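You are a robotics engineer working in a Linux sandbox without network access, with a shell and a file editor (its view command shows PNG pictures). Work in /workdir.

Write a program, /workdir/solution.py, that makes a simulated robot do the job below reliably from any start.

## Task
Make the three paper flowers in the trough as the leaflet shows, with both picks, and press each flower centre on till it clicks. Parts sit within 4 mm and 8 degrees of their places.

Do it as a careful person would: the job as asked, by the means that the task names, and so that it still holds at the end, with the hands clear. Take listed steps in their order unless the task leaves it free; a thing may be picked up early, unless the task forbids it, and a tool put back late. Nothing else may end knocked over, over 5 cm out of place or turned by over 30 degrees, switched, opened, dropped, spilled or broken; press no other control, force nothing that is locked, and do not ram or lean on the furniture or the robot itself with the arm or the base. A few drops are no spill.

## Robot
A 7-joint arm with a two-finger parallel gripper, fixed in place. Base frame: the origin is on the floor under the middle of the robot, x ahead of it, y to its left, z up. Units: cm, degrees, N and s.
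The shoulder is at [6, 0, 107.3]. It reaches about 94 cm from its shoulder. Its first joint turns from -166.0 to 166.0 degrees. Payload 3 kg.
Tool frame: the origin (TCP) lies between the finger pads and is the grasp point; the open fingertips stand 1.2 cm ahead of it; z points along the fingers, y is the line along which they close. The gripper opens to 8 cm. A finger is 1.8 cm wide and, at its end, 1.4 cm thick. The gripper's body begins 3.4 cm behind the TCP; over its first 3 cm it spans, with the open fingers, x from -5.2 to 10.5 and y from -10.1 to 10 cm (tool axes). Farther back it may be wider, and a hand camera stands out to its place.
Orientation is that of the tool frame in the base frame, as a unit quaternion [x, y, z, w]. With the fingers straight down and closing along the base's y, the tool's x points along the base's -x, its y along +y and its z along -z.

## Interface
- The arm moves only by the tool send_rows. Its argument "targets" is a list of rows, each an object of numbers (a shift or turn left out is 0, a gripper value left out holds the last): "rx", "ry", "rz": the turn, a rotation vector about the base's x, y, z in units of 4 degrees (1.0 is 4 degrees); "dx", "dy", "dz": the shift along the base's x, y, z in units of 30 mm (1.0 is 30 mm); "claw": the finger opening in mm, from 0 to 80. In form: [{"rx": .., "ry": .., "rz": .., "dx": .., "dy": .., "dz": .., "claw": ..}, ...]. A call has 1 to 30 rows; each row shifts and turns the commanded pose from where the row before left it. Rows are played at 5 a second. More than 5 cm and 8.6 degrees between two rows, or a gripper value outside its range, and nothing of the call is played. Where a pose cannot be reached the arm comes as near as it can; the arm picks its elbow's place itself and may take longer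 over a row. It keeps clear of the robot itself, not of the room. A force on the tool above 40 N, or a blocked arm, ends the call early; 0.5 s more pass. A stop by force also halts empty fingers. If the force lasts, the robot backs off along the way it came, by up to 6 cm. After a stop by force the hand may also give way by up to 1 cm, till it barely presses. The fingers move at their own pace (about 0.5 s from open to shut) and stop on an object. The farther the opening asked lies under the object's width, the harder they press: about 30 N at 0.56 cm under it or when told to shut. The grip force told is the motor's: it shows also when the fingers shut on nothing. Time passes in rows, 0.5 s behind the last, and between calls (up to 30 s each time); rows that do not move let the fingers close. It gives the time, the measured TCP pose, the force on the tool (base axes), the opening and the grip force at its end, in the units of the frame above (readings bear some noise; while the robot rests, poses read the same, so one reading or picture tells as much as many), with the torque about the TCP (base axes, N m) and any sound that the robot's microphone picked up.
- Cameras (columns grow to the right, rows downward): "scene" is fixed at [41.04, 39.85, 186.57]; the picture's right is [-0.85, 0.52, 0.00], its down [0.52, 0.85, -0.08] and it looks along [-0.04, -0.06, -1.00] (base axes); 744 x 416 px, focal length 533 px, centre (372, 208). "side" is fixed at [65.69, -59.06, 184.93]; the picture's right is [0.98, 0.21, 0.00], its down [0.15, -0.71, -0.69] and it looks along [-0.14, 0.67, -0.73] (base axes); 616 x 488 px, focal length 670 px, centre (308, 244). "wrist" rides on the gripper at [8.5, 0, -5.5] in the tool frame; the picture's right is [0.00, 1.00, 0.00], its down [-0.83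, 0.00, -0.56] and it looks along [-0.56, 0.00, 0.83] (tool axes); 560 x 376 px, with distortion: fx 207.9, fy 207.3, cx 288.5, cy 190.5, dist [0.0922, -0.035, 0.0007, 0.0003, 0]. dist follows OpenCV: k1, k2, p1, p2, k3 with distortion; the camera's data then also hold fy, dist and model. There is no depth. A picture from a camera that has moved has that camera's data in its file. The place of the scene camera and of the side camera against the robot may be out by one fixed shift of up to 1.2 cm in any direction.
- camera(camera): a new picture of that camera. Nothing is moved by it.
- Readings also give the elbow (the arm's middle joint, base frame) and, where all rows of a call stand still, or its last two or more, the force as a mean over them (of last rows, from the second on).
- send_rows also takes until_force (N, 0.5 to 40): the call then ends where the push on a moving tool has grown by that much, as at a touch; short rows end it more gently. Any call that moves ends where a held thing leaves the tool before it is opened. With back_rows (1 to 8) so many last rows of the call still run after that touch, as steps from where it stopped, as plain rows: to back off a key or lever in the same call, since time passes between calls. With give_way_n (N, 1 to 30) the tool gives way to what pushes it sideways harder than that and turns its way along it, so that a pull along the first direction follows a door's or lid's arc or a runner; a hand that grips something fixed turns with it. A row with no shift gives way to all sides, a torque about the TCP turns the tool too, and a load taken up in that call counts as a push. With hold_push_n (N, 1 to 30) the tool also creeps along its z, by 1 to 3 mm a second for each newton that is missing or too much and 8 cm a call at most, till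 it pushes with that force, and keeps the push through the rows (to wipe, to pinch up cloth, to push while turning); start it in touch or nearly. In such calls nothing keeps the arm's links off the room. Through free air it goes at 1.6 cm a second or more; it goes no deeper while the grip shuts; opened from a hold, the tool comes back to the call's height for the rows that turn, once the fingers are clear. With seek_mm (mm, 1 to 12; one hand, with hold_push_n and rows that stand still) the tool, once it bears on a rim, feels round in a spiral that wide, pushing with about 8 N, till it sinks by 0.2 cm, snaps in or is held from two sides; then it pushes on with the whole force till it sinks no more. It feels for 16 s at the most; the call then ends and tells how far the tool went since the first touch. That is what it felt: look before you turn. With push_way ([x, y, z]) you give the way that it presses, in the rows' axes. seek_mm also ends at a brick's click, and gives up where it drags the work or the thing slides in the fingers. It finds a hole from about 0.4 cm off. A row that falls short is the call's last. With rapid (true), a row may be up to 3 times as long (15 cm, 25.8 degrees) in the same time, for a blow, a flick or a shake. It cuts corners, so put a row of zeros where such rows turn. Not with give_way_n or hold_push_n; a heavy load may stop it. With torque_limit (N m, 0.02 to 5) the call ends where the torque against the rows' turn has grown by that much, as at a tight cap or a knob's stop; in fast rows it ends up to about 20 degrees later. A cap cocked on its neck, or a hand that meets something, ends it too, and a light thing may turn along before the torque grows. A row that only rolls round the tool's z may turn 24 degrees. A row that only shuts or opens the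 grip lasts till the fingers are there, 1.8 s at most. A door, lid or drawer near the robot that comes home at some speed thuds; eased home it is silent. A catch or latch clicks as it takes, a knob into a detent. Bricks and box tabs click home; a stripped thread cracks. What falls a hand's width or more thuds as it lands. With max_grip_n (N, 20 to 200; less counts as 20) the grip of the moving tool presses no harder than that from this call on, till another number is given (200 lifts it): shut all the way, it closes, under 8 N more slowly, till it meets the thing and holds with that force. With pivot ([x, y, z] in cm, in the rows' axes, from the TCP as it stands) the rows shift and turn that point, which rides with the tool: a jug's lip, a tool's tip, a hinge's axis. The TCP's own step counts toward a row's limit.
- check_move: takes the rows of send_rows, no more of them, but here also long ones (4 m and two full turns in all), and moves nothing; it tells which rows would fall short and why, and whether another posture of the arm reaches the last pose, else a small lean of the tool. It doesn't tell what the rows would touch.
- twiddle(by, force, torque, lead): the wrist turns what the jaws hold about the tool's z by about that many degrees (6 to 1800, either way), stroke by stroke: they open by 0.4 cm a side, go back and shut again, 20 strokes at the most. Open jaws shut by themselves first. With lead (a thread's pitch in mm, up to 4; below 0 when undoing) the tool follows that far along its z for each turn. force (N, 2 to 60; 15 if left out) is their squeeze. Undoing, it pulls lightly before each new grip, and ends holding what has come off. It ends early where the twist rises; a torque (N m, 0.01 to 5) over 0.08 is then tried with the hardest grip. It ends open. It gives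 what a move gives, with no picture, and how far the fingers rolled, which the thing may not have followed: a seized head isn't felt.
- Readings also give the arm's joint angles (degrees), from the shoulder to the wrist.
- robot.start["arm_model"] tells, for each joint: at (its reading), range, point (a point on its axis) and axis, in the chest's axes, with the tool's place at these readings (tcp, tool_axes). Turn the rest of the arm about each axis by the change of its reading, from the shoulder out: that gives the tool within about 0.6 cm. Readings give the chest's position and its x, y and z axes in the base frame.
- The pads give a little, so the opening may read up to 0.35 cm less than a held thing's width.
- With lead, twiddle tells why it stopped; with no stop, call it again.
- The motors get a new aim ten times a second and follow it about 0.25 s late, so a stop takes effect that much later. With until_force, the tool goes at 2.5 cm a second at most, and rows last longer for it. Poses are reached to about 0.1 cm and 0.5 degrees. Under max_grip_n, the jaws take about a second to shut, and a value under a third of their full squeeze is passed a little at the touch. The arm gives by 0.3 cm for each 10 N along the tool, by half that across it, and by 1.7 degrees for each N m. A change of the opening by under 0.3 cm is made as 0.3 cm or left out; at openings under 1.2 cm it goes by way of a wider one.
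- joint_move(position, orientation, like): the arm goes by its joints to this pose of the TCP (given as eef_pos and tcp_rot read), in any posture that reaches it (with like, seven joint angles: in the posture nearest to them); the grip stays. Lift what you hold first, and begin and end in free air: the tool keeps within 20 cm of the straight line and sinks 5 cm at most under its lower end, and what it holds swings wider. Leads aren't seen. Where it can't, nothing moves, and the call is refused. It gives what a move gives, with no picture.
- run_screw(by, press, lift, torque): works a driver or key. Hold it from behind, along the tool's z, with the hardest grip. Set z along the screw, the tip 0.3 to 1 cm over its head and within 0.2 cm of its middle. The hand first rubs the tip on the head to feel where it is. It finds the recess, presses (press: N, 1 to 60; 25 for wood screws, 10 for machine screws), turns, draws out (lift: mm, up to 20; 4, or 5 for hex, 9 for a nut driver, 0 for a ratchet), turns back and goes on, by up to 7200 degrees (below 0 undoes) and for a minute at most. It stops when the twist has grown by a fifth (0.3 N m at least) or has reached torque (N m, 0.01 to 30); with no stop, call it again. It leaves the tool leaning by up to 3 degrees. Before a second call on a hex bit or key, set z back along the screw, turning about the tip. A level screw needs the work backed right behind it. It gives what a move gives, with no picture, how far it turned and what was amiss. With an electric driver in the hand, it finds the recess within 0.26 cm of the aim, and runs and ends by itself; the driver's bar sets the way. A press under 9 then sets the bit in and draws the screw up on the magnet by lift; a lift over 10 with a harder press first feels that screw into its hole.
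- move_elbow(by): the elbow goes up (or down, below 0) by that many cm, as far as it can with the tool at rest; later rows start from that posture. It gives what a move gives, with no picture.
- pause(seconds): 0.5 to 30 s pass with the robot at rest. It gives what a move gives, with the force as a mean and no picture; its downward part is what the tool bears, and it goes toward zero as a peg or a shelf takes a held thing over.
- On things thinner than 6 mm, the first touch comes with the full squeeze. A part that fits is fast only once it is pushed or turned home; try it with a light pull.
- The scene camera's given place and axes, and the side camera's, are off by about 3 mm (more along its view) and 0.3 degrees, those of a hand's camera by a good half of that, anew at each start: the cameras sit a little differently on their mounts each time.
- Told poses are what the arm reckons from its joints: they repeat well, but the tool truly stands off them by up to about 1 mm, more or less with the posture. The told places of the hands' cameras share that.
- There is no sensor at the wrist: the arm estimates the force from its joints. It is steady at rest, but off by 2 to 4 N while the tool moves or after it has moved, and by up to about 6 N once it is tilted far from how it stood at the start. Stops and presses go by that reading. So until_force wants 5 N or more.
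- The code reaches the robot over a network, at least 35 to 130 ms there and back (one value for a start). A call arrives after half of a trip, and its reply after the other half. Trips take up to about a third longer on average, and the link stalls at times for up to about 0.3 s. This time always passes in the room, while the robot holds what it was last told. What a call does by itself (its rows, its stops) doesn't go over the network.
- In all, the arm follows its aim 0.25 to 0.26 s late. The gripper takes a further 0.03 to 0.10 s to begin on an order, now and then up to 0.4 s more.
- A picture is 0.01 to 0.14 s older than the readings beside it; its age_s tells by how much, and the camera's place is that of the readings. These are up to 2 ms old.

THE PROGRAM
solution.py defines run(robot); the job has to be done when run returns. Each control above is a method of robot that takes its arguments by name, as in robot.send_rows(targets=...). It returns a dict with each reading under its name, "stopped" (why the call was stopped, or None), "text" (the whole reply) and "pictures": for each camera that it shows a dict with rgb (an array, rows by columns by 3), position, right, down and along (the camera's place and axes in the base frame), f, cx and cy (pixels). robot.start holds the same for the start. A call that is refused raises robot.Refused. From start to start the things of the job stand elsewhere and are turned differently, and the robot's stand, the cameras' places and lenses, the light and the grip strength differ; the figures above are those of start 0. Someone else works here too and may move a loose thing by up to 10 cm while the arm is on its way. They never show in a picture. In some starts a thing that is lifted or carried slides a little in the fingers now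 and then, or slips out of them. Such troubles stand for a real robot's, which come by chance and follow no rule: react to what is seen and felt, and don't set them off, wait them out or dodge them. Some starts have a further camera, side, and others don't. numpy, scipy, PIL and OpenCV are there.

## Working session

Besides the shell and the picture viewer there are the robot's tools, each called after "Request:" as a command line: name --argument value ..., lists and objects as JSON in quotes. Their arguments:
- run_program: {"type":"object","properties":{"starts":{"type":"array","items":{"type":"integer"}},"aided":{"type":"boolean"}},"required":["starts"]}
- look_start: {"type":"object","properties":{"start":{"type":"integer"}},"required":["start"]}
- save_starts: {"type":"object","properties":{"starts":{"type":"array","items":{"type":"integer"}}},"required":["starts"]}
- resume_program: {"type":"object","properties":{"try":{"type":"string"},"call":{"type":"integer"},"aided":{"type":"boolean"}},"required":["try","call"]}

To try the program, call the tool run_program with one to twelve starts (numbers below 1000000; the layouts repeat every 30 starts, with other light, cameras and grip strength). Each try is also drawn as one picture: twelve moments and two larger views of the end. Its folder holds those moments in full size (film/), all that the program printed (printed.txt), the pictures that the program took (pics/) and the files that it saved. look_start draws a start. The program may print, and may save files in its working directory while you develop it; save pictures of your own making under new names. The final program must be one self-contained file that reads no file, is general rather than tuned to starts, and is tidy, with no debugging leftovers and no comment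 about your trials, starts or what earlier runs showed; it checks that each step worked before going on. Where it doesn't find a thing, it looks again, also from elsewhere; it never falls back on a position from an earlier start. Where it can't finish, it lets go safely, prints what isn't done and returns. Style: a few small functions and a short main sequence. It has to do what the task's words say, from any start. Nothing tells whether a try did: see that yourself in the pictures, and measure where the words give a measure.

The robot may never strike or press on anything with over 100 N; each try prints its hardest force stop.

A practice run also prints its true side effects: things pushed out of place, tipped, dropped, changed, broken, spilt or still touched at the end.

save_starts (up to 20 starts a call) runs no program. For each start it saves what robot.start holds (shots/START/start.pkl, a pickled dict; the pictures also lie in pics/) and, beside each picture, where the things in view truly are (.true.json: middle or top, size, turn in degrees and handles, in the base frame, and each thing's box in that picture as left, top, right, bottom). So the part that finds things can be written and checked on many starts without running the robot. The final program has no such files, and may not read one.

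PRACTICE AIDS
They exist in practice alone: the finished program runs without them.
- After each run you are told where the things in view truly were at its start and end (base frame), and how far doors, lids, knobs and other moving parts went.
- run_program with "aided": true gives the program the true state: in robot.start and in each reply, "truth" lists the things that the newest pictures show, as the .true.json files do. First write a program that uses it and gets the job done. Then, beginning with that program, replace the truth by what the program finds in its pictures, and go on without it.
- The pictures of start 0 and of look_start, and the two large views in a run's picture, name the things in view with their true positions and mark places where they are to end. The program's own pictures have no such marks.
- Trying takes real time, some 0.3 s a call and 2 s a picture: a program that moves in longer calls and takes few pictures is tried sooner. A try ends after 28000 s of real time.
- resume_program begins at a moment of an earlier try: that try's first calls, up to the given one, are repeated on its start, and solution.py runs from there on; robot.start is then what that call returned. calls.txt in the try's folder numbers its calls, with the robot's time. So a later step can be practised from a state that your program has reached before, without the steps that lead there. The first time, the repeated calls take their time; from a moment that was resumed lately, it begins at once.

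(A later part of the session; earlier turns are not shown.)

```bash
cd /workdir && cat src/a_geometry.py src/b_things.py src/d_arm.py
```

```text
"""Makes the three paper flowers and sets both picks, as the leaflet shows.

Every thing has a small model of convex pieces. Its pose is found by fitting the model's outline to
the wrist camera's pictures: on the table, in the hand and in its place. Units are cm and degrees.
"""
import contextlib
import copy
import itertools

import cv2
import numpy as np
from numpy.linalg import inv, norm
from scipy.spatial.transform import Rotation

TABLE, TRAY_FLOOR, PEG_TOP, OVER_ALL = 75.0, 75.5, 76.3, 90.5
SHOULDER = np.array([6.0, 0.0, 107.3])


class Trouble(Exception):
    """A step did not work out."""


# ---------------------------------------------------------------- poses (4 x 4 matrices)

def shift(x=0.0, y=0.0, z=0.0):
    pose = np.eye(4)
    pose[:3, 3] = x, y, z
    return pose


def turn(x=0.0, y=0.0, z=0.0):
    pose = np.eye(4)
    pose[:3, :3] = Rotation.from_rotvec([x, y, z], degrees=True).as_matrix()
    return pose


def turn_of(pose):
    return Rotation.from_matrix(pose[:3, :3]).as_rotvec(degrees=True)


def carry(pose, points):
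    return np.asarray(points) @ pose[:3, :3].T + pose[:3, 3]


def placed_at(pose, position):
    return shift(*(position - pose[:3, 3])) @ pose


def bearing(vector):
    return np.degrees(np.arctan2(vector[1], vector[0]))


def tilt_of(pose):
    return np.degrees(np.arccos(np.clip(pose[2, 2], -1, 1)))


def level(pose):
    return shift(*pose[:3, 3]) @ turn(z=bearing(pose[:3, 0]))


def hand_at(position, heading, lean=0.0):
    """Fingers down, the camera looking along the heading, the fingers tipped that way by lean."""
    return shift(*position) @ turn(z=heading) @ turn(y=180 - lean)


# ---------------------------------------------------------------- shapes (lists of convex pieces)

def box(xs, ys, zs):
    return np.array([(x, y, z) for x in xs for y in ys for z in zs], float)


def lathe(*profile):
    a = np.linspace(0, 2 * np.pi, 24, endpoint=False)
    return np.vstack([np.c_[r * np.cos(a), r * np.sin(a), np.full(len(a), z)] for r, z in profile])


def spun(piece, count):
    return [carry(turn(z=360 * k / count), piece) for k in range(count)]


def bounds(pieces):
    return np.array([box(*zip(piece.min(0), piece.max(0))) for piece in pieces])


def pick_shape(*lobes):
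    heads = [np.array([(x, y, z) for x, z in lobe for y in (-0.15, 0.15)]) for lobe in lobes]
    return [box((-0.4, 0.4), (-0.15, 0.15), (0, 4))] + [piece for head in heads for piece in spun(head, 2)]


def stem_shape(length):
    return [lathe((0.3, 0), (0.45, 0.15), (0.45, 4)), lathe((0.35, 4), (0.35, length - 2.4)),
            lathe((0.24, length - 2.4), (0.24, length - 0.18), (0.12, length))]


def leaf_shape():
    rib = (0.6, 0.2, 0.33), (1.07, 0.7, 0.46), (1.85, 0.75, 0.68), (2.83, 0, 0.95)
    blade = np.vstack([box((x,), (-y, y), (z - 0.1, z)) for x, y, z in rib])
    return [lathe((0.7, 0), (0.7, 0.9))] + spun(blade, 2)


def ring_shape(petals, radius, height, tip_length, half_width):
    a = np.linspace(-np.pi / 2, np.pi / 2, 11)
    x, y = np.r_[radius - tip_length * (1 - np.cos(a)), 0.5, 0.5], np.r_[half_width * np.sin(a), -0.3, 0.3]
    z = 0.1 + (height - 0.1) * ((np.hypot(x, y) - 0.5) / (radius - 0.5)) ** 1.4
    return [lathe((0.6, 0), (0.6, 0.8))] + spun(np.r_[np.c_[x, y, z], np.c_[x, y, z - 0.06]], petals)


def hand_shape(gap):
    """Both fingers, the hand's body, the camera with its stalk, and the wrist, in the tool frame."""
    y = gap / 2
    tip = box((-0.92, 0.92), (y, y + 1.4), (-0.7, 1.15))
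    link = np.r_[box((-0.92, 0.92), (y + 0.8, y + 1.9), (-0.5,)), box((-1.2, 1.2), (y + 0.8, y + 2.9), (-3.4,))]
    return spun(tip, 2) + spun(link, 2) + [
        box((-2.3, 2.3), (-10.2, 10.2), (-3.4, -5)), box((-3.3, 3.3), (-10.2, 10.2), (-5, -12)),
        box((-5.3, 0), (-4.5, 4.5), (-3.6, -12)), box((7.2, 11.6), (-2.3, 2.3), (-4.6, -9.5)),
        box((0, 11), (-2, 2), (-6.2, -12)), box((-6.5, 6.5), (-6.5, 6.5), (-11, -30))]


TABLE_TOP, FLOOR = box((-300, 300), (-300, 300), (0, TABLE)), box((-12.8, 12.8), (-14.8, 14.8), (0, 0.5))
PEGS = np.array([box((-0.55, 0.55), (-0.55, 0.55), (0.5, 2)) + (x, y, 0)
                 for x in (-8.5, 0, 8.5) for y in (-8.5, 0, 8.5)])

# Hue with its tolerance, and the ranges of saturation and brightness, with the table taken as white.
COLOURS = {
    'red': (0, 9, .4, .8, .35, 1.15), 'teal': (186, 12, .3, .75, .3, 1.15), 'green': (100, 9, .28, .65, .3, 1.1),
    'light green': (84, 9, .3, .65, .5, 1.25), 'dark green': (135, 16, .22, .65, .15, .65),
    'light brown': (22, 7, .3, .62, .35, .9), 'pink': (331, 14, .18, .55, .55, 1.35),
    'yellow': (50, 7, .36, .8, .5, 1.35), 'blue': (211, 8, .3, .65, .5, 1.4), 'white': (230, 999, 0, .06, .8, 1.4),
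    'orange': (28, 7, .5, .85, .5, 1.3), 'purple': (265, 10, .3, .65, .3, 1.15), 'brown': (15, 8, .24, .55, .15, .68),
    'cream': (50, 14, .07, .24, .36, 1.35), 'clay': (18, 6, .27, .62, .55, 1.2), 'soil': (40, 7, .11, .26, .6, 1.1),
    'dark': (0, 999, 0, 1, 0, .5), 'wood': (36, 6, .26, .55, .45, 1.1), 'slate': (223, 18, .11, .28, .4, .95),
    'grey': (0, 999, 0, .07, .38, 1.4), 'print': (0, 999, .24, .8, .4, 1.1), 'gleam': (0, 999, 0, .06, .8, 1.4)}


# How a lying part may be taken: the places along it, the hand's turns and rolls, the fingertips' depth under its axis.
WHEN_LYING = {'pick': ((5.05,), (0, 180), (0,), 0.22), 'stem': ((5.2, 6.5, 8.2, 1.5), (0, 180), (0, 4, -4), 0.38),
              'centre': ((0.7,), range(0, 360, 30), (0,), 0.6)}


class Thing:
    """Something on the table. Its pose is kept relative to its host, once it sits in or on one."""

    def __init__(self, name, colours, pieces, turns, solid=None, marks=None):
        self.name, self.colours, self.pieces, self.turns, self.marks = name, colours, pieces, turns, marks
        self.solid, self.edge = bounds(solid or pieces), colours
        corners = np.vstack(pieces)
        self.middle, self.size = (corners.min(0) + corners.max(0)) / 2, np.ptp(corners, axis=0)
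        self.host = self.local = self.home = self.last_place = None

    @property
    def pose(self):
        return self.host.pose @ self.local if self.host else self.local

    def put(self, pose, host=None):
        self.host, self.local = host, inv(host.pose) @ pose if host else pose
        if pose is not None:
            self.last_place = pose[:3, 3]

    def holds(self, point):
        """Tells whether the point is over it."""
        return (abs(carry(inv(self.pose), point) - self.middle) < self.size / 2)[:2].all()

    def spins(self):
        """The turns about its axis that leave it looking the same (a round thing has turns = 0)."""
        return [turn(z=angle) for angle in np.arange(0, 360, 360 / (self.turns or 24))]


class Part(Thing):
    """A piece of the kit: where it goes (seat, in its base's frame) and how the jaws take it."""

    def __init__(self, kind, colour, pieces, turns, base, seat, depth, grip_height, width, grip_turn=0):
        super().__init__(f'{colour} {kind}', [colour], pieces, turns)
        self.kind, self.base, self.seat, self.depth = kind, base, seat, depth
        self.grip, self.width = shift(z=grip_height) @ turn(z=grip_turn), width
        self.angle, self.offset, self.taken, self.misses, self.searches = 0.0, 0.0, False, 0, 0
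        self.offsets = itertools.cycle((0.12, -0.12, 0, 0.22, -0.22))
        if colour == 'cream':
            self.colours += ['gleam']

    def rests(self):
        """The ways it can rest on the table: a list of standing poses and, if it can topple, one of lying poses."""
        groups = [[turn(z=angle) for angle in range(0, 360 // (self.turns or 360), 12)]]
        if self.kind in WHEN_LYING:
            groups.append([shift(z=self.size[1] / 2) @ turn(z=angle) @ turn(x=90) for angle in range(0, 360, 12)])
        return [[shift(z=TABLE + 0.25) @ rest for rest in group] for group in groups]

    def grasps(self):
        """Poses of the hand on the part, in groups that hold it alike, each group with a cost."""
        pose = self.pose
        if tilt_of(pose) > 50 and self.kind in WHEN_LYING:
            places, sides, rolls, depth = WHEN_LYING[self.kind]
            for roll, place, side, lean in itertools.product(rolls, places, sides, (-43, -35, 22, 12, 0)):
                corner = carry(pose, (0, 0, place)) - (0, 0, depth - 0.03 * abs(roll))
                hand = hand_at(corner, bearing(pose[:3, 2]) + side, lean) @ turn(roll)
                cost = 0.4 * places.index(place) + abs(roll) / 4 + 6 * (side % 90 > 0)
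                yield cost, [hand @ shift(-0.92 * np.sign(lean), 0, -1.15)]
            return
        leans, offsets = (0, 7, -7, 14, -14, 21, -21, 28, -32), [(0, 0, 0)]
        if self.kind == 'stem':
            leans += (35,)
        if self.kind in ('leaves', 'ring'):
            offsets += [(0, 0, 0.38)] + [(0, y, 0.38) for y in (0.5, -0.5) if self.kind == 'leaves']
        if self.kind == 'centre':
            leans, offsets = leans + (-43,), [(0, y, z) for z in (0, 0.35) for y in (0, 0.35, -0.35)]
        for lean, offset, side in itertools.product(leans, offsets, (90, -90)):
            grip = self.grip @ hand_at(offset, side, lean)
            yield 2 * norm(offset), [pose @ spin @ grip for spin in self.spins()]


def make_trough():
    holes = [lathe((0.44, 4.47)) + (x, 0.6, 0) for x in (-7.5, 0, 7.5)]
    slots = [box((x - 0.47, x + 0.47), (-2.16, -1.84), (4.47,)) for x in (-3.75, 3.75)]
    body = box((-11.62, 11.62), (-3.94, 3.94), (0, 4.83))
    trough = Thing('trough', ['clay', 'soil'], [body], 1, marks=holes + slots)
    trough.edge = ['clay']
    return trough


def make_tray():
    rims = spun(box((12.8, 13.5), (-15.5, 15.5), (0, 1)), 2) + spun(box((-13.5, 13.5), (14.8, 15.5), (0, 1)), 2)
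    return Thing('tray', ['slate'], [box((-13.4, 13.4), (-15.4, 15.4), (0, 1))], 2, solid=rims)


def make_racks():
    """The two racks, in their tray's frame, and the places where a stem or a pick can stand in them."""
    racks = Thing('racks', ['wood'], [box((-7.5, 11.5), (-10.5, -7.5), (0.5, 2.5)),
                                      box((-4.25, 8.75), (-1.3, 1.3), (0.5, 1.9))], 1)
    racks.places = {'stem': [shift(x, -9, 0.5) for x in (-4.5, 2, 8.5)], 'pick': [shift(x, 0, 0.5) for x in (-1.5, 6)]}
    return racks


def make_leaflet():
    """It is found by its large coloured panel. Its y axis runs up the sheet."""
    panel, sheet = box((0.8, 19), (2.2, 8.4), (0,)), box((-21, 21), (0, 31), (-4, 0))
    return Thing('leaflet', ['print'], [panel], 1, solid=[sheet])


def make_parts(trough):
    """The leaflet's steps, in its order."""
    heart = pick_shape([(0, 3.4), (.45, 3.74), (.99, 4.27), (1.28, 4.94), (1.09, 5.53), (.52, 5.72), (0, 5.22)])
    butterfly = pick_shape([(0, 4), (.91, 4.49), (1.4, 5.17), (1.13, 5.72), (.57, 5.56), (0, 4.9)],
                           [(0, 3.7), (.86, 3.43), (1.19, 3.75), (.91, 4.49), (0, 4.5)])
    parts = [Part('pick', 'red', heart, 2, trough, shift(-3.75, -2, 2.1), 2.5, 5.5, 2.6),
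             Part('pick', 'teal', butterfly, 2, trough, shift(3.75, -2, 2.1), 2.5, 5.5, 2.8)]
    stems = [Part('stem', colour, stem_shape(length), 0, trough, shift(x, 0.6, 2.1), 2.5, length - 2.4, 0.7)
             for colour, x, length in (('light green', -7.5, 8.8), ('dark green', 0, 11.8), ('light brown', 7.5, 10.3))]
    parts += sorted(stems, key=lambda stem: -stem.size[2])
    parts += [Part('leaves', 'green', leaf_shape(), 2, stem, shift(z=4) @ turn(z=20), stem.size[2] - 4, 1.2, 1.4, 90)
              for stem in stems]
    large = ('pink', 6, 5.6, .85, 1.18), ('yellow', 10, 5.6, .81, .69), ('blue', 5, 5.42, .82, 1.31)
    small = ('white', 6, 4, .54, .79), ('orange', 8, 4, .57, .62), ('purple', 5, 3.87, .57, .89)
    for rings, radius, height, depth in (large, 2.8, 1.16, 2.4), (small, 2, 1.05, 1.6):
        for stem, (colour, petals, width, *outline) in zip(stems, rings):
            ring = Part('ring', colour, ring_shape(petals, radius, height, *outline), petals, stem,
                        shift(z=stem.size[2] - depth), depth, 1.3, width)
            ring.grip = shift(x=(radius - width / 2) * (petals % 2)) @ ring.grip
            parts.append(ring)
    dome = [lathe((0.8, 0), (0.8, 1.25), (0.72, 1.41), (0.4, 1.53), (0, 1.6))]
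    return parts + [Part('centre', colour, dome, 0, stem, shift(z=stem.size[2] - 0.8), 0.8, 1.5, 1.6)
                    for stem, colour in zip(stems, ('yellow', 'brown', 'cream'))]


# ---------------------------------------------------------------- moving

def raised(pose, height):
    return shift(z=height) @ pose


def heading_of(pose):
    """Where the hand's camera looks, unwrapped into the range that the wrist can turn through."""
    away = bearing(pose[:3, 3] - SHOULDER)
    return away + (bearing(pose[:3, 1]) - 90 - away + 140) % 360 - 140


def path(start, end, step=3.0):
    """Poses that ease from start to end, rolling the way that the wrist allows."""
    swing, way = heading_of(end) - heading_of(start), end[:3, 3] - start[:3, 3]
    rest = turn_of(end @ inv(start @ turn(z=-swing)))
    count = int(max(norm(way) / step, (abs(swing) + norm(rest)) / 5)) + 1
    return [placed_at(turn(*(t * rest)) @ start @ turn(z=-t * swing), start[:3, 3] + t * way)
            for t in (1 - np.cos(np.linspace(0, np.pi, count + 1)[1:])) / 2]


def strain(pose):
    """How awkward the arm finds a pose, by its stretch, its wrist's twist and the lean. Under 1.3 is easy."""
    away, along = pose[:3, 3] - SHOULDER, pose[:3, 2]
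    outward = away * [1, 1, 0] - along * (away[:2] @ along[:2])
    stretch = norm(away - 20.7 * along - 8.8 * outward / norm(outward))
    lean = 180 - tilt_of(pose)
    twist = abs(heading_of(pose) - bearing(away) - 40) + min(lean, 25)
    return twist / 200 + 0.06 * max(twist - 110, 0) + max(stretch - 68, 0) ** 2 + 0.04 * lean


def clearance(boxes, others):
    """The least gap between two sets of boxes, each given by its eight corners (below 0 where they overlap)."""
    def gaps(first, second):
        axes = first[:, [4, 2, 1]] - first[:, :1]
        axes /= norm(axes, axis=2, keepdims=True)
        own, other = np.einsum('iak,ick->iac', axes, first), np.einsum('iak,jck->ijac', axes, second)
        return np.maximum(other.min(3) - own.max(2)[:, None], own.min(2)[:, None] - other.max(3)).max(2)
    return np.maximum(gaps(boxes, others), gaps(others, boxes).T).min()


class Arm:
    """Moves the robot. aim is the pose last commanded, pose the one measured."""

    def __init__(self, robot):
        self.robot, self.mount_error, self.whites = robot, np.zeros(3), []
        self.clicked = self.stuck = False
        self.take(robot.start, True)

    def take(self, reply, stopped):
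        self.reply, self.gap = reply, reply['finger_gap']
        self.pose = shift(*reply['eef_pos'])
        self.pose[:3, :3] = Rotation.from_quat(reply['tcp_rot']).as_matrix()
        if stopped:
            self.aim = self.pose

    def rows_to(self, poses):
        """Rows through these poses, rounded as the robot rounds them, and the pose at which they end."""
        rows, aim = [], self.aim
        for pose in poses:
            step, swing = (pose - aim)[:3, 3].round(2), turn_of(pose @ inv(aim)).round(1)
            rows.append(dict(zip(('dx', 'dy', 'dz', 'rx', 'ry', 'rz'), np.r_[step / 3, swing / 4].tolist())))
            aim = placed_at(turn(*swing) @ aim, aim[:3, 3] + step)
        return rows, aim

    def reaches(self, pose):
        """Tells whether the arm can come down to this pose from above. The robot is asked where in doubt."""
        over = raised(pose, max(OVER_ALL + 4 - pose[2, 3], 0))
        if max(strain(pose), strain(over)) < 1.3:
            return True
        poses = path(self.aim, over)
        rows = self.rows_to(poses[::len(poses) // 20 + 1] + [over, pose, raised(pose, -0.5)])[0]
        return 'would fall short' not in self.robot.check_move(targets=rows)

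    def play(self, poses, gap=None, **options):
        """Sends rows through these poses; tells whether all were played."""
        for first in range(0, len(poses), 30):
            rows, self.aim = self.rows_to(poses[first:first + 30])
            if gap is not None:
                rows[0]['claw'] = float(np.clip(10 * gap, 0, 80))
            reply = self.robot.send_rows(targets=rows, **options)
            self.take(reply, reply['stopped'])
            self.clicked |= 'snap' in reply['text'] or 'click' in reply['text']
            note('rows', self, len(rows), gap, options)
            if reply['stopped']:
                return False
        return True

    def go(self, pose, gap=None, step=3.0, **options):
        """Moves through free air."""
        for _ in range(4):
            played = self.play(path(self.aim, pose, step), gap, **options)
            if played and norm((self.pose - pose)[:3, 3]) < 0.6:
                return
            if not played and 'left the tool' not in self.reply['stopped']:
                raise Trouble('the hand met something')
            self.aim = self.pose
        self.stuck = True
        raise Trouble('a pose is out of reach')

    def settle(self, pose):
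        """Spirals in on a nearby pose, which frees the joints' friction and lands closer than a straight move."""
        spiral = [shift(*(0.025 * k * np.array([np.cos(2.1 * k), np.sin(2.1 * k)]))) @ pose for k in range(8, -1, -1)]
        for _ in range(3):
            if self.play(path(self.aim, pose)[:-1] + spiral) and norm((self.pose - pose)[:3, 3]) < 0.1:
                break
            self.aim = self.pose

    def jaws(self, gap, force=20):
        self.play([self.aim], gap, max_grip_n=force)

    def swing_to(self, pose):
        away = bearing(pose[:3, 3] - SHOULDER)
        self.take(self.robot.joint_move(position=pose[:3, 3].tolist(), like=[away, -30, 0, 140, 0, 65, away],
                                        orientation=Rotation.from_matrix(pose[:3, :3]).as_quat().tolist()), True)

    def look(self):
        view = View(self.robot.camera(camera='wrist')['pictures']['wrist'], self.gap, self.mount_error, self.whites)
        self.whites.append(view.white)
        return view
```

```bash
cd /workdir && cat src/c_vision.py src/z_dev.py; cat build.sh exp.sh from.sh ed.py
```

```text
# ---------------------------------------------------------------- seeing

MOUNT = shift(8.5, 0, -5.47) @ turn(y=-34) @ turn(z=90)
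FLAT = (1, 1, 0.05, 0.1, 0.1, 15)
CLOSE = (5, 3, 2, 1.5)


def sample(image, uv):
    uv = np.float32(uv)
    return cv2.remap(np.float32(image), uv[..., 0], uv[..., 1], cv2.INTER_LINEAR, borderMode=cv2.BORDER_REPLICATE)


def grown(mask, pixels):
    return cv2.dilate(np.uint8(mask), cv2.getStructuringElement(cv2.MORPH_ELLIPSE, (2 * pixels + 1,) * 2)) > 0


def filled(polygons, size):
    mask = np.zeros(size, np.uint8)
    for uv in polygons:
        cv2.fillConvexPoly(mask, np.int32(cv2.convexHull(np.float32(uv)) * 16), 1, shift=4)
    return mask > 0


def white_of(pixels, earlier):
    """The colour of the table, which is the brightest of the greys. It is kept near what earlier pictures gave."""
    usual = np.median(earlier, axis=0) if earlier else np.ones(3)
    greyness = (pixels / usual).min(1) / (pixels / usual).max(1)
    greys = pixels[(greyness > (0.91 if earlier else 0.78)) | (pixels.min(1) > 235)]
    if len(greys) < 100:
        return usual
    white = np.median(greys[greys[:, 1] >= np.percentile(greys[:, 1], 55)], axis=0) / usual
    return usual * np.clip(white / white[1], 0.97, 1.03) * max(white[1], 0.85) if earlier else white


class View:
    """A wrist picture, straightened and colour-balanced, with the poses of the camera and the tool."""

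    def __init__(self, picture, gap, mount_error, whites=()):
        told = shift(*picture['position'])
        told[:3, :3] = np.transpose([picture['right'], picture['down'], picture['along']])
        self.tool = told @ inv(MOUNT)
        self.camera = self.tool @ shift(*mount_error) @ MOUNT
        self.lens = np.array([[picture['f'], 0, picture['cx']], [0, picture['fy'], picture['cy']], [0, 0, 1]])
        self.size = picture['rgb'].shape[:2]
        maps = cv2.initUndistortRectifyMap(self.lens, np.array(picture['dist']), None, self.lens, self.size[::-1], 5)
        rgb = cv2.remap(np.float32(picture['rgb']), *maps, cv2.INTER_CUBIC).clip(1)
        self.hidden = grown(rgb.max(2) <= 1, 3) | grown(self.silhouette(hand_shape(gap)[:5], self.tool), 2)
        self.hidden[[0, -1]] = self.hidden[:, [0, -1]] = True
        self.white = white_of(rgb[~self.hidden], whites)
        self.rgb = np.float32(rgb / self.white)
        self.hsv = cv2.cvtColor(cv2.GaussianBlur(self.rgb, (0, 0), 0.7), cv2.COLOR_RGB2HSV)
        self.likenesses = {}

    def from_tool(self):
        """The same picture, for measuring in the tool frame. In the hand's shadow white looks grey."""
        view = copy.copy(self)
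        view.camera = inv(self.tool) @ self.camera
        view.likenesses = dict.fromkeys(('white', 'gleam'), self.likeness(['grey']))
        return view

    def hiding(self, mask):
        view = copy.copy(self)
        view.hidden = self.hidden | grown(mask, 2)
        return view

    def project(self, points):
        p = carry(inv(self.camera), points)
        return (p[..., :2] / np.maximum(p[..., 2:], 1)) @ self.lens[:2, :2] + self.lens[:2, 2]

    def at_height(self, uv, z):
        ray = self.camera[:3, :3] @ inv(self.lens) @ [*uv, 1]
        return self.camera[:3, 3] + ray * (z - self.camera[2, 3]) / min(ray[2], -0.05)

    def scale(self, point):
        """Pixels for each cm at that point."""
        return self.lens[0, 0] / max(carry(inv(self.camera), point)[2], 4)

    def silhouette(self, pieces, pose):
        return filled([self.project(carry(pose, piece)) for piece in pieces], self.size)

    def likeness(self, colours):
        """How well each pixel matches one of these colours, from 0 to 1."""
        for colour in set(colours) - set(self.likenesses):
            hue, tolerance, s0, s1, v0, v1 = COLOURS[colour]
            h, s, v = cv2.split(self.hsv)
            off = [((h - hue + 180) % 360 - 180) / tolerance, (s - s.clip(s0, s1)) / (0.012 + 0.16 * s0),
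                   (v - v.clip(v0, v1)) / 0.1]
            self.likenesses[colour] = np.exp(-np.square(off).sum(0) / 2)
            if colour == 'gleam':
                # Lit cream is as white as the table, but it is brighter than all round it.
                brighter = cv2.morphologyEx(v, cv2.MORPH_TOPHAT, np.ones((31, 31)))
                self.likenesses[colour] *= np.clip((brighter - 0.025) / 0.04, 0, 1)
        return np.max([self.likenesses[colour] for colour in colours], axis=0)


def outline(view, pieces, pose, above):
    """Points along the visible outline, in the base frame, with their outward normals in the picture."""
    points, normals = [], []
    for piece in pieces:
        corners = carry(pose, piece)
        uv = view.project(corners)
        a = cv2.convexHull(np.float32(uv), returnPoints=False)[:, 0]
        b = np.roll(a, -1)
        length = norm(uv[b] - uv[a], axis=1) + 1e-9
        steps = np.interp(np.arange(0, length.sum(), 2), np.r_[0, length.cumsum()], np.arange(len(a) + 1))
        k = steps.astype(int) % len(a)
        points.append(corners[a[k]] + (steps % 1)[:, None] * (corners[b[k]] - corners[a[k]]))
        normals.append((uv[b] - uv[a])[k, ::-1] * [1, -1] / length[k, None])
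    points, normals = np.vstack(points), np.vstack(normals)
    uv = view.project(points)[None]
    covered = sample(view.silhouette(pieces, pose), uv + 2 * normals)[0] + 9 * sample(view.hidden, uv)[0]
    free = (covered < 0.5) & (carry(inv(pose), points)[:, 2] > above)
    return points[free], normals[free]


def find_edges(view, colours, uv, normals, reach):
    """How far along each normal the thing's colour ends, in pixels, and how clear that edge is."""
    t = np.arange(-reach - 2.5, reach + 2.6, 0.5)
    at = uv[:, None] + normals[:, None] * t[:, None]
    aside = 0.8 * normals[:, None, ::-1] * [1, -1]
    rgb = sum(sample(view.rgb, at + k * aside) for k in (-1, 0, 1)) / 3
    step = norm(rgb[:, 4:] - rgb[:, :-4], axis=2)[:, 2:-2]
    like = sample(view.likeness(colours), at)
    worth = (step * like[:, :-8] * (1 - 0.7 * like[:, 8:]))[:, 1:-1] * (1 - 0.5 * (t[5:-5] / reach) ** 2)
    worth *= (step[:, 1:-1] >= step[:, :-2]) & (step[:, 1:-1] >= step[:, 2:])
    i, k = np.arange(len(uv)), worth.argmax(1)
    a, b, c = step[i, k], step[i, k + 1], step[i, k + 2]
    return t[5:-5][k] + np.clip((c - a) / (8 * b - 4 * a - 4 * c + 1e-9), -0.5, 0.5), np.minimum(worth[i, k] / 0.05, 1)


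def fit(thing, pose, views, spread, frame=None, above=-9, reaches=(8, 5, 3, 2, 1.5)):
    """Moves the pose till its outline lies on the edges seen; gives it and the share of the outline that does.

    spread is how far the pose may be off along and about the axes of frame. What lies lower on the thing
    than above is not used. A seventh unknown takes up how much blur widens the outline.
    """
    frame = shift(*pose[:3, 3]) if frame is None else frame
    stiffness = np.diag(1 / np.r_[spread[:3], np.radians(spread[3:]), 0.25] ** 2)
    layers = [(thing.pieces, thing.edge)] + ([(thing.marks, ['dark'])] if thing.marks else [])
    change, moved = np.zeros(7), pose
    for reach in reaches:
        slopes, misses, clear = [np.zeros((0, 7))], [[]], [[]]
        for view, (pieces, colours) in itertools.product(views, layers):
            points, normals = outline(view, pieces, moved, above)
            if len(points):
                miss, clearness = find_edges(view, colours, view.project(points), normals, reach)
                p = carry(inv(view.camera), points)
                pull = np.c_[normals, -(normals * p[:, :2]).sum(1) / p[:, 2]] * view.lens[0, 0] / p[:, 2:]
                pull = pull @ view.camera[:3, :3].T @ frame[:3, :3]
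                slopes.append(np.c_[pull, np.cross(carry(inv(frame), points) - change[:3], pull), np.ones(len(p))])
                misses.append(miss - change[6])
                clear.append(clearness)
        slopes, misses, clear = map(np.concatenate, (slopes, misses, clear))
        step = np.zeros(7)
        for softness in reach, reach / 2, reach / 3:
            weighted = slopes.T * clear / (1 + ((misses - slopes @ step) / softness) ** 2) ** 2
            step = np.linalg.solve(weighted @ slopes + stiffness, weighted @ misses - stiffness @ change)
        change += step
        moved = frame @ shift(*change[:3]) @ turn(*np.degrees(change[3:6])) @ inv(frame) @ pose
    return moved, np.sum(clear * (abs(misses - slopes @ step) < 1)) / max(len(clear), 10)


def best_fit(thing, poses, views, spread, enough=0.8, favour=0.0, **options):
    """The fit from the first of these poses, unless that is not good enough and another is better by favour."""
    first = fit(thing, poses[0], views, spread, **options)
    others = [fit(thing, pose, views, spread, **options) for pose in poses[1:] if first[1] < enough]
    return max([first] + [other for other in others if other[1] > first[1] + favour], key=lambda result: result[1])


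def fit_resting(thing, pose, views, spread, reaches=(8, 5, 3, 2), **options):
    """A fit for a thing whose height is known about as well as pictures tell it: each of the two counts half."""
    known = fit(thing, pose, views, (*spread[:2], 0.002, *spread[3:]), reaches=reaches, **options)[0]
    free, share = fit(thing, known, views, spread, reaches=(2, 1.5, 1.5), **options)
    return placed_at(free, (known + free)[:3, 3] / 2), share


def seen_share(view, thing, pose, above=-9):
    return fit(thing, pose, [view], (0.05,) * 6, above=above, reaches=(2, 1.5))[1]


def slide(view, thing, pose, radius, ignore=False):
    """Shifts the pose sideways to where its silhouette best covers the thing's colour; gives a score too."""
    middle = carry(pose, thing.middle)
    polygons = [view.project(carry(pose, piece)) for piece in thing.pieces]
    band, reach = int(np.clip(0.6 * view.scale(middle), 3, 8)), int(radius * view.scale(middle)) + 1
    corner = np.floor(np.vstack(polygons).min(0)) - band - 1
    size = np.int32(np.vstack(polygons).max(0) - corner) + band + 2
    if size.max() > 900:
        return 0.0, pose
    inside = filled([uv - corner for uv in polygons], size[::-1])
    around = grown(inside, band) & ~grown(inside, 1)
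    like = np.float32(np.where(view.hidden | ignore, 0.2, view.likeness(thing.colours)))
    window = cv2.warpAffine(like, np.c_[np.eye(2), reach - corner], size + 2 * reach, borderValue=0.2)
    scores = cv2.matchTemplate(window, np.float32(inside / max(inside.sum(), 1) - around / around.sum()), cv2.TM_CCORR)
    _, score, _, best = cv2.minMaxLoc(scores)
    return score, shift(*(view.at_height(view.project(middle) + best - reach, middle[2]) - middle)) @ pose


def merit(view, thing, pose, share, ignore=False):
    """How well the thing matches at this pose, by its edges, its colour and its dark marks: 0 to 1."""
    score = share * slide(view, thing, pose, 0, ignore)[0]
    if thing.marks:
        spots = view.project(carry(pose, [mark.mean(0) for mark in thing.marks]))
        score *= np.clip(1.4 - 1.2 * sample(view.hsv[..., 2], spots[None]).mean(), 0.1, 1)
    return score


def find(view, thing, rests, near, radius, spread, ignore=False):
    """The best match within radius of near, for the thing resting in one of these ways: (merit, pose)."""
    height = np.mean([carry(rest, thing.middle)[2] for rest in rests])
    blur = max(np.sort(thing.size)[1] * view.scale([*near[:2], height]) / 3, 1.5)
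    like = np.float32(view.likeness(thing.colours) * ~(view.hidden | ignore))
    blobs = cv2.GaussianBlur(like, (0, 0), blur) - 0.7 * cv2.GaussianBlur(like, (0, 0), 2.5 * blur)
    peaks = np.argwhere((blobs == cv2.dilate(blobs, np.ones((int(3 * blur),) * 2))) & (blobs > 0.03))
    spots = [view.at_height((u, v), height) for v, u in sorted(peaks, key=lambda peak: -blobs[tuple(peak)])]
    matches = []
    for spot in [spot for spot in spots if norm(spot[:2] - near[:2]) < radius][:8]:
        for reach in thing.size.max() / 2, thing.size.max() / 5:
            poses = [shift(*(spot - carry(rest, thing.middle))[:2]) @ rest for rest in rests]
            tries = sorted((slide(view, thing, pose, reach, ignore) for pose in poses), key=lambda t: -t[0])
            spot = carry(tries[0][1], thing.middle)
        matches += tries[:2]
    results = [(0.0, None)]
    for _, pose in sorted(matches, key=lambda match: -match[0])[:6]:
        pose, share = fit(thing, pose, [view], spread)
        results.append((merit(view, thing, pose, share, ignore), pose))
    return max(results, key=lambda result: result[0])


def locate(part, views, near, radius):
    """The best match for a part that may stand or lie at any height, from two pictures: (merit, pose)."""
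    tilt, results = 1 if part.kind == 'centre' else 10, [(0.0, None)]
    for view, rests in itertools.product(views, part.rests()):
        pose = find(view, part, rests, near, radius, FLAT)[1]
        if pose is not None:
            middle = carry(pose, part.middle)
            poses = [shift(*(view.at_height(view.project(middle), middle[2] + z) - middle)) @ pose
                     for z in np.arange(0, 5, 0.8)]
            pose, share = best_fit(part, poses, views, (1, 1, 1, tilt, tilt, 15), frame=shift(*middle))
            if carry(pose, np.vstack(part.pieces))[:, 2].min() > TABLE - 0.6 and norm(middle - SHOULDER) < 100:
                results.append((np.mean([merit(other, part, pose, share) for other in views]), pose))
    return max(results, key=lambda result: result[0])


def find_trays(view):
    """The poses of the trays, each begun from the rectangle round a large slate-coloured patch."""
    mask = cv2.morphologyEx(np.uint8((view.likeness(['slate']) > 0.4) & ~view.hidden), cv2.MORPH_OPEN, np.ones((3, 3)))
    borders = cv2.findContours(mask, cv2.RETR_EXTERNAL, cv2.CHAIN_APPROX_SIMPLE)[0]
    boxes = [cv2.minAreaRect(np.float32([view.at_height(uv, TABLE + 0.9)[:2] for uv in border[:, 0]]))
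             for border in borders if cv2.contourArea(border) > 900]
    tray, poses = make_tray(), []
    for middle, _, angle in [rectangle for rectangle in boxes if 18 < min(rectangle[1]) and max(rectangle[1]) < 36]:
        starts = [shift(*middle, TABLE) @ turn(z=angle + spin) @ shift(x, y)
                  for x, y in ((0, 0), (0, 2), (0, -2), (2, 0), (-2, 0)) for spin in (0, 90)]
        pose, share = best_fit(tray, starts, [view], FLAT)
        note('tray', share, pose)
        poses += [level(pose)] * int(share > 0.55)
    return poses


def mount_error(view, gap):
    """How far the camera sits off its told place, from where it sees the dark fingertips."""
    tips = Thing('fingertips', ['dark'], spun(box((-0.96, 0.96), (gap / 2, gap / 2 + 0.88), (-0.46, 0.9)), 2), 2)
    view.hidden = view.silhouette([box((-0.9, 0.9), (-gap / 2 - 0.1, gap / 2 + 0.1), (-0.4, 0.85))], view.tool)
    pose, share = fit(tips, view.tool, [view], (0.3,) * 3 + (0.01,) * 3, view.tool, reaches=(10, 7, 5, 3, 2, 1.5))
    return -(inv(view.tool) @ pose)[:3, 3], share




# ---- development only
import time, pickle
np.set_printoptions(suppress=True, linewidth=200, precision=2)
CAP = 400
LOG = open('log.txt', 'w'); STATE = dict(n=0, calls=0, pics=0, job=None, truth=[])
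def say(*a): print(*a, file=LOG, flush=True)
def brief(p): return 'None' if p is None else f'{p[:3, 3]} yaw {bearing(p[:3, 0]):.1f} tilt {tilt_of(p):.1f}'
def picture(name, view, items, crop=True):
    im = cv2.resize(np.uint8((view.rgb * 200).clip(0, 255))[..., ::-1], None, fx=2, fy=2, interpolation=cv2.INTER_CUBIC).copy()
    for thing, pose in items:
        if pose is None: continue
        for pcs in [thing.pieces] + ([thing.marks] if thing.marks else []):
            for u in view.project(outline(view, pcs, pose, -9)[0]) * 2 + .5: cv2.circle(im, (int(round(u[0])), int(round(u[1]))), 0, (0, 0, 255), -1)
    cv2.imwrite(f"d{STATE['pics']:03d}_{name}.jpg", im, [cv2.IMWRITE_JPEG_QUALITY, 88])
def truth_of(thing, pose):
    key = {'ring': 'petal', 'leaves': 'leaf', 'racks': 'zz'}.get(thing.name.split()[-1], thing.name.split()[-1])
    if pose is None: return ''
    mid = carry(pose, thing.middle)
    c = [t for t in STATE['truth'] if key in t['name']]
    if not c: return ''
    t = min(c, key=lambda t: norm(np.array(t['centre']) - mid))
    if norm(np.array(t['centre']) - mid) > 3: return ''
    k = 360 / thing.turns if thing.turns else 1e-6
    return f"| err {mid - t['centre']} yaw {(bearing(pose[:3, 0]) - t['yaw'] + k / 2) % k - k / 2:.1f} true tilt {t['tilt']}"
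def note(what, *a):
    if what == 'rows':
        arm, n, gap, opt = a; r = arm.reply
        extra = [l[:110] for l in r['text'].split('\n') if not l.startswith(('clock', 'eef', 'tcp', 'contact', 'torque', 'finger_gap', 'gripper_f', 'joint', 'elbow', 'chest', 'mean'))]
        say(f"    #{STATE['calls']} t{r['clock']:.0f} n{n} {arm.pose[:3, 3]} h{heading_of(arm.pose):.0f} j{r['joint angles'][2]:.0f} e{(arm.pose - arm.aim)[:3, 3]} F{r['contact_force']} gap {r['finger_gap']} {r['gripper_force']}", *extra, *[r['joint angles']] * any('reach' in e for e in extra))
    elif what == 'look': pass
    elif what == 'tray':
        if a[0] < .7: say('tray', f'{a[0]:.2f}', brief(a[1]))
    elif what == 'plan': say(f"#{STATE['calls']} PLAN", a[0].name, f'{a[1][0]:.2f}', None if a[1][1] is None else f'heading {heading_of(a[1][1]):.0f} lean {180 - tilt_of(a[1][1]):.0f}')
    elif what == 'table':
        j, v = a; T = [j.trough, j.rack_tray, j.peg_tray]
        picture('table', v, [(t, t.pose) for t in T]); say('table', *[brief(t.pose) for t in T], j.arm.mount_error)
    elif what in ('trough', 'racks', 'leaflet'):
        j, v, s, p = a; t = getattr(j, what); say(f" p{STATE['pics']}", what, f'{s:.2f}', brief(p), truth_of(t, p))
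        if what != 'racks' or s < .6: picture(what, v, [(t, p)])
    elif what in ('found', 'close', 'base', 'stem', 'check'):
        t, v, s, p = a; say(f" p{STATE['pics']}", what, t.name, f'{s:.2f}', brief(p), truth_of(t, p))
        j = STATE['job']
        if what in ('base', 'stem'): picture('place', v.hiding(v.hidden & False), [(t, p)] + ([(j.trough, j.trough.pose)] if what == 'stem' else []) + [(j.held, v.tool @ j.hold)] * (j.held is not None))
        elif what != 'found' or t.kind == 'centre': picture(what + '_' + t.name.replace(' ', '_'), v, [(t, p)])
    elif what == 'rest': say(f" p{STATE['pics']}", 'rest', a[0].name, f'{a[1]:.2f}', a[2][:3, 3], 'change', (a[2] - a[3])[:3, 3], truth_of(a[0], STATE['job'].arm.pose @ a[2]))
    elif what == 'held':
        t, v, s, h, old = a; say(f" p{STATE['pics']}", 'held', t.name, f'{s:.2f}', h[:3, 3], 'change', (h - old)[:3, 3], turn_of(h @ inv(old)), truth_of(t, v.tool @ h))
        picture('held', v, [(t, v.tool @ h)])
    else: say(what, *a)
class Spy:
    def __init__(s, robot): s.r, s.start, s.Refused = robot, robot.start, robot.Refused
    def __getattr__(s, name):
        def call(**k):
            if STATE['pics'] > CAP and name == 'camera': raise s.Refused('too many pictures')
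            r = getattr(s.r, name)(**k); STATE['calls'] += 1; STATE['pics'] += name == 'camera'
            if r.get('truth'): STATE['truth'] = r['truth']
            return r
        return call
real_run, real_init = run, Job.__init__
def init(s, robot): real_init(s, robot); STATE['job'] = s
Job.__init__ = init
def run(robot):
    t = time.process_time()
    real_run(Spy(robot))
    print('calls', STATE['calls'], 'pics', STATE['pics'], 'cpu', round(time.process_time() - t), 'done', len(STATE['job'].done))
#!/bin/bash
cd /workdir
cat src/a_geometry.py src/b_things.py src/c_vision.py src/d_arm.py src/e_job.py > core.py
if [ "$1" = final ]; then grep -v '^ *note(' core.py > solution.py; else cat core.py src/z_dev.py > solution.py; fi
printf '\n\ndef note(*a): pass\n' >> core.py
python3 -m py_compile solution.py && wc -l solution.py
#!/bin/bash
# usage: exp.sh file : core + dev logging + experiment's own run()
cd /workdir; ./build.sh >/dev/null; cat $1 >> solution.py; python3 -m py_compile solution.py
#!/bin/bash
# usage: from.sh DONE UNTIL
cd /workdir; ./exp.sh tmp/e_from.py; echo "DONE, UNTIL, FLIP = $1, $2, 0" >> solution.py
def sub(f, a, b, n=1):
    f = f if '/' in f else {'a': 'src/a_geometry.py', 'b': 'src/b_things.py', 'c': 'src/c_vision.py', 'd': 'src/d_arm.py', 'e': 'src/e_job.py', 'z': 'src/z_dev.py'}[f]
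    s = open(f).read(); assert s.count(a) >= 1, (f, a); open(f, 'w').write(s.replace(a, b) if n == 0 else s.replace(a, b, n))
def between(f, a, b, new):
    f = f if '/' in f else {'a': 'src/a_geometry.py', 'b': 'src/b_things.py', 'c': 'src/c_vision.py', 'd': 'src/d_arm.py', 'e': 'src/e_job.py', 'z': 'src/z_dev.py'}[f]
    s = open(f).read(); i = s.index(a); j = s.index(b, i + 1) if b else len(s); open(f, 'w').write(s[:i] + new + s[j:])
```

```bash
cd /workdir && sed -n 268,277p src/e_job.py; cat runs/060_start216/printed.txt; grep -n "TROUBLE" runs/060_start216/log.txt; cat tmp/e_drop3.py; cat tmp/e_from.py
```

```text
            part.put(level(pose) if on_peg else None)
            ignore |= self.mask(view, [part]) if part.kind == 'leaves' else False

    def two_views(self, part, point, height, masked):
        """Pictures of a point from two sides. After a search in vain for the part, other sides are chosen."""
        views = [self.look_at(point, height, swing + (0, 30, -15)[part.searches % 3]) for swing in (-35, 35)]
        return [view.hiding(self.mask(view, masked)) for view in views]

    def find_astray(self, part, point, masked):
        """Looks for a part that stands or lies free near this point, from above and then from close by."""
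Trying again: the blue ring was not felt
Trying again: the blue ring is not in the hand
Trying again: the blue ring is not in the hand
Trying again: the blue ring is not in the hand
Trying again: the blue ring is not in the hand
Trying again: the blue ring was not felt
Trying again: the cream centre did not go in
calls 1483 pics 261 cpu 113 done 17
596:TROUBLE the blue ring was not felt
664:TROUBLE the blue ring is not in the hand
721:TROUBLE the blue ring is not in the hand
790:TROUBLE the blue ring is not in the hand
859:TROUBLE the blue ring is not in the hand
1119:TROUBLE the blue ring was not felt
1664:TROUBLE the cream centre did not go in

def real_run(robot):
    global CAP
    job = Job(robot); arm = job.arm
    rng = np.random.default_rng(int(abs(arm.pose[0,3])*1000 + abs(arm.pose[1,3])*100) + SEED)
    plan = dict(left=None); real_play = Arm.play
    def play(s, poses, gap=None, **o):
        if job.held is None or plan['left'] is None: return real_play(s, poses, gap, **o)
        way = np.cumsum([norm((b - a)[:3, 3]) for a, b in zip([s.aim] + poses, poses)])
        if plan['left'] >= way[-1]:
            plan['left'] -= way[-1]; return real_play(s, poses, gap, **o)
        k = int(np.searchsorted(way, plan['left'])); plan['left'] = None
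        if k and not real_play(s, poses[:k], gap, **o): return False
        say('DROP', job.held.name, s.aim[:3, 3], '#', STATE['calls'], 'p', STATE['pics']); plan['did'] = s.aim[2, 3]
        w = job.held.width
        ok = real_play(s, poses[k:k + 2], w + 0.6, **o); real_play(s, [s.aim], w + 0.6); real_play(s, [s.aim], max(w - 1.2, 0))
        return ok and (real_play(s, poses[k + 2:], None, **o) if poses[k + 2:] else True)
    Arm.play = play
    job.survey(); bad = []; out = []
    for part in job.parts:
        if part.base in bad or STATE['pics'] > 480: continue
        plan.update(left=rng.uniform(4, 21) if rng.random() < CHANCE.get(part.kind) else None, did=None)
        c = STATE['calls']; CAP = STATE['pics'] + 90
        try: job.mount(part); res = 'ok'
        except (Trouble, robot.Refused) as e:
            res = 'FAILED'; say('FAILED', part.name, e); plan['left'] = None
            if part.kind == 'leaves': part.put(part.base.pose @ part.seat, part.base); job.done.append(part)
            else: bad += [part] + [part.base] * (part.base is not job.trough)
            try: job.withdraw()
            except Trouble: break
        if plan['did'] or res != 'ok': out.append(f"{part.name} {plan['did'] or 0:.0f} {res} {STATE['calls'] - c}")
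    job.withdraw(); print('; '.join(out))
real_print = print
def print(*a, **k):
    if not str(a[0]).startswith('Trying'): real_print(*a, **k)
SEED, CHANCE = 3, dict(pick=.6, stem=.2, leaves=.6, ring=.25, centre=.8)

def real_run(robot):
    robot.start = dict(robot.start); robot.start['pictures'] = robot.camera(camera='scene')['pictures']
    T = STATE['truth']; tr = [t for t in T if 'trough' in t['name']][0]
    job = Job(robot); arm = job.arm
    arm.go(raised(arm.aim, max(100 - arm.aim[2, 3], 0)), 8)
    real_find, Job.find_trough = Job.find_trough, lambda s: None
    job.survey(); Job.find_trough = real_find
    job.trough.put(shift(*tr['centre'][:2], 75) @ turn(z=tr['yaw'] + FLIP))
    for part in job.parts[:DONE]:
        part.put(part.base.pose @ part.seat, part.base); job.done.append(part)
        if part.base is job.trough:
            marks = job.trough.marks
            marks.pop(np.argmin([norm(mark.mean(0)[:2] - part.seat[:2, 3]) for mark in marks]))
    job.find_trough()
    try:
        for part in job.parts[DONE:UNTIL]: job.mount(part)
    except Trouble as e: print('FAILED', e)
    job.withdraw()
```

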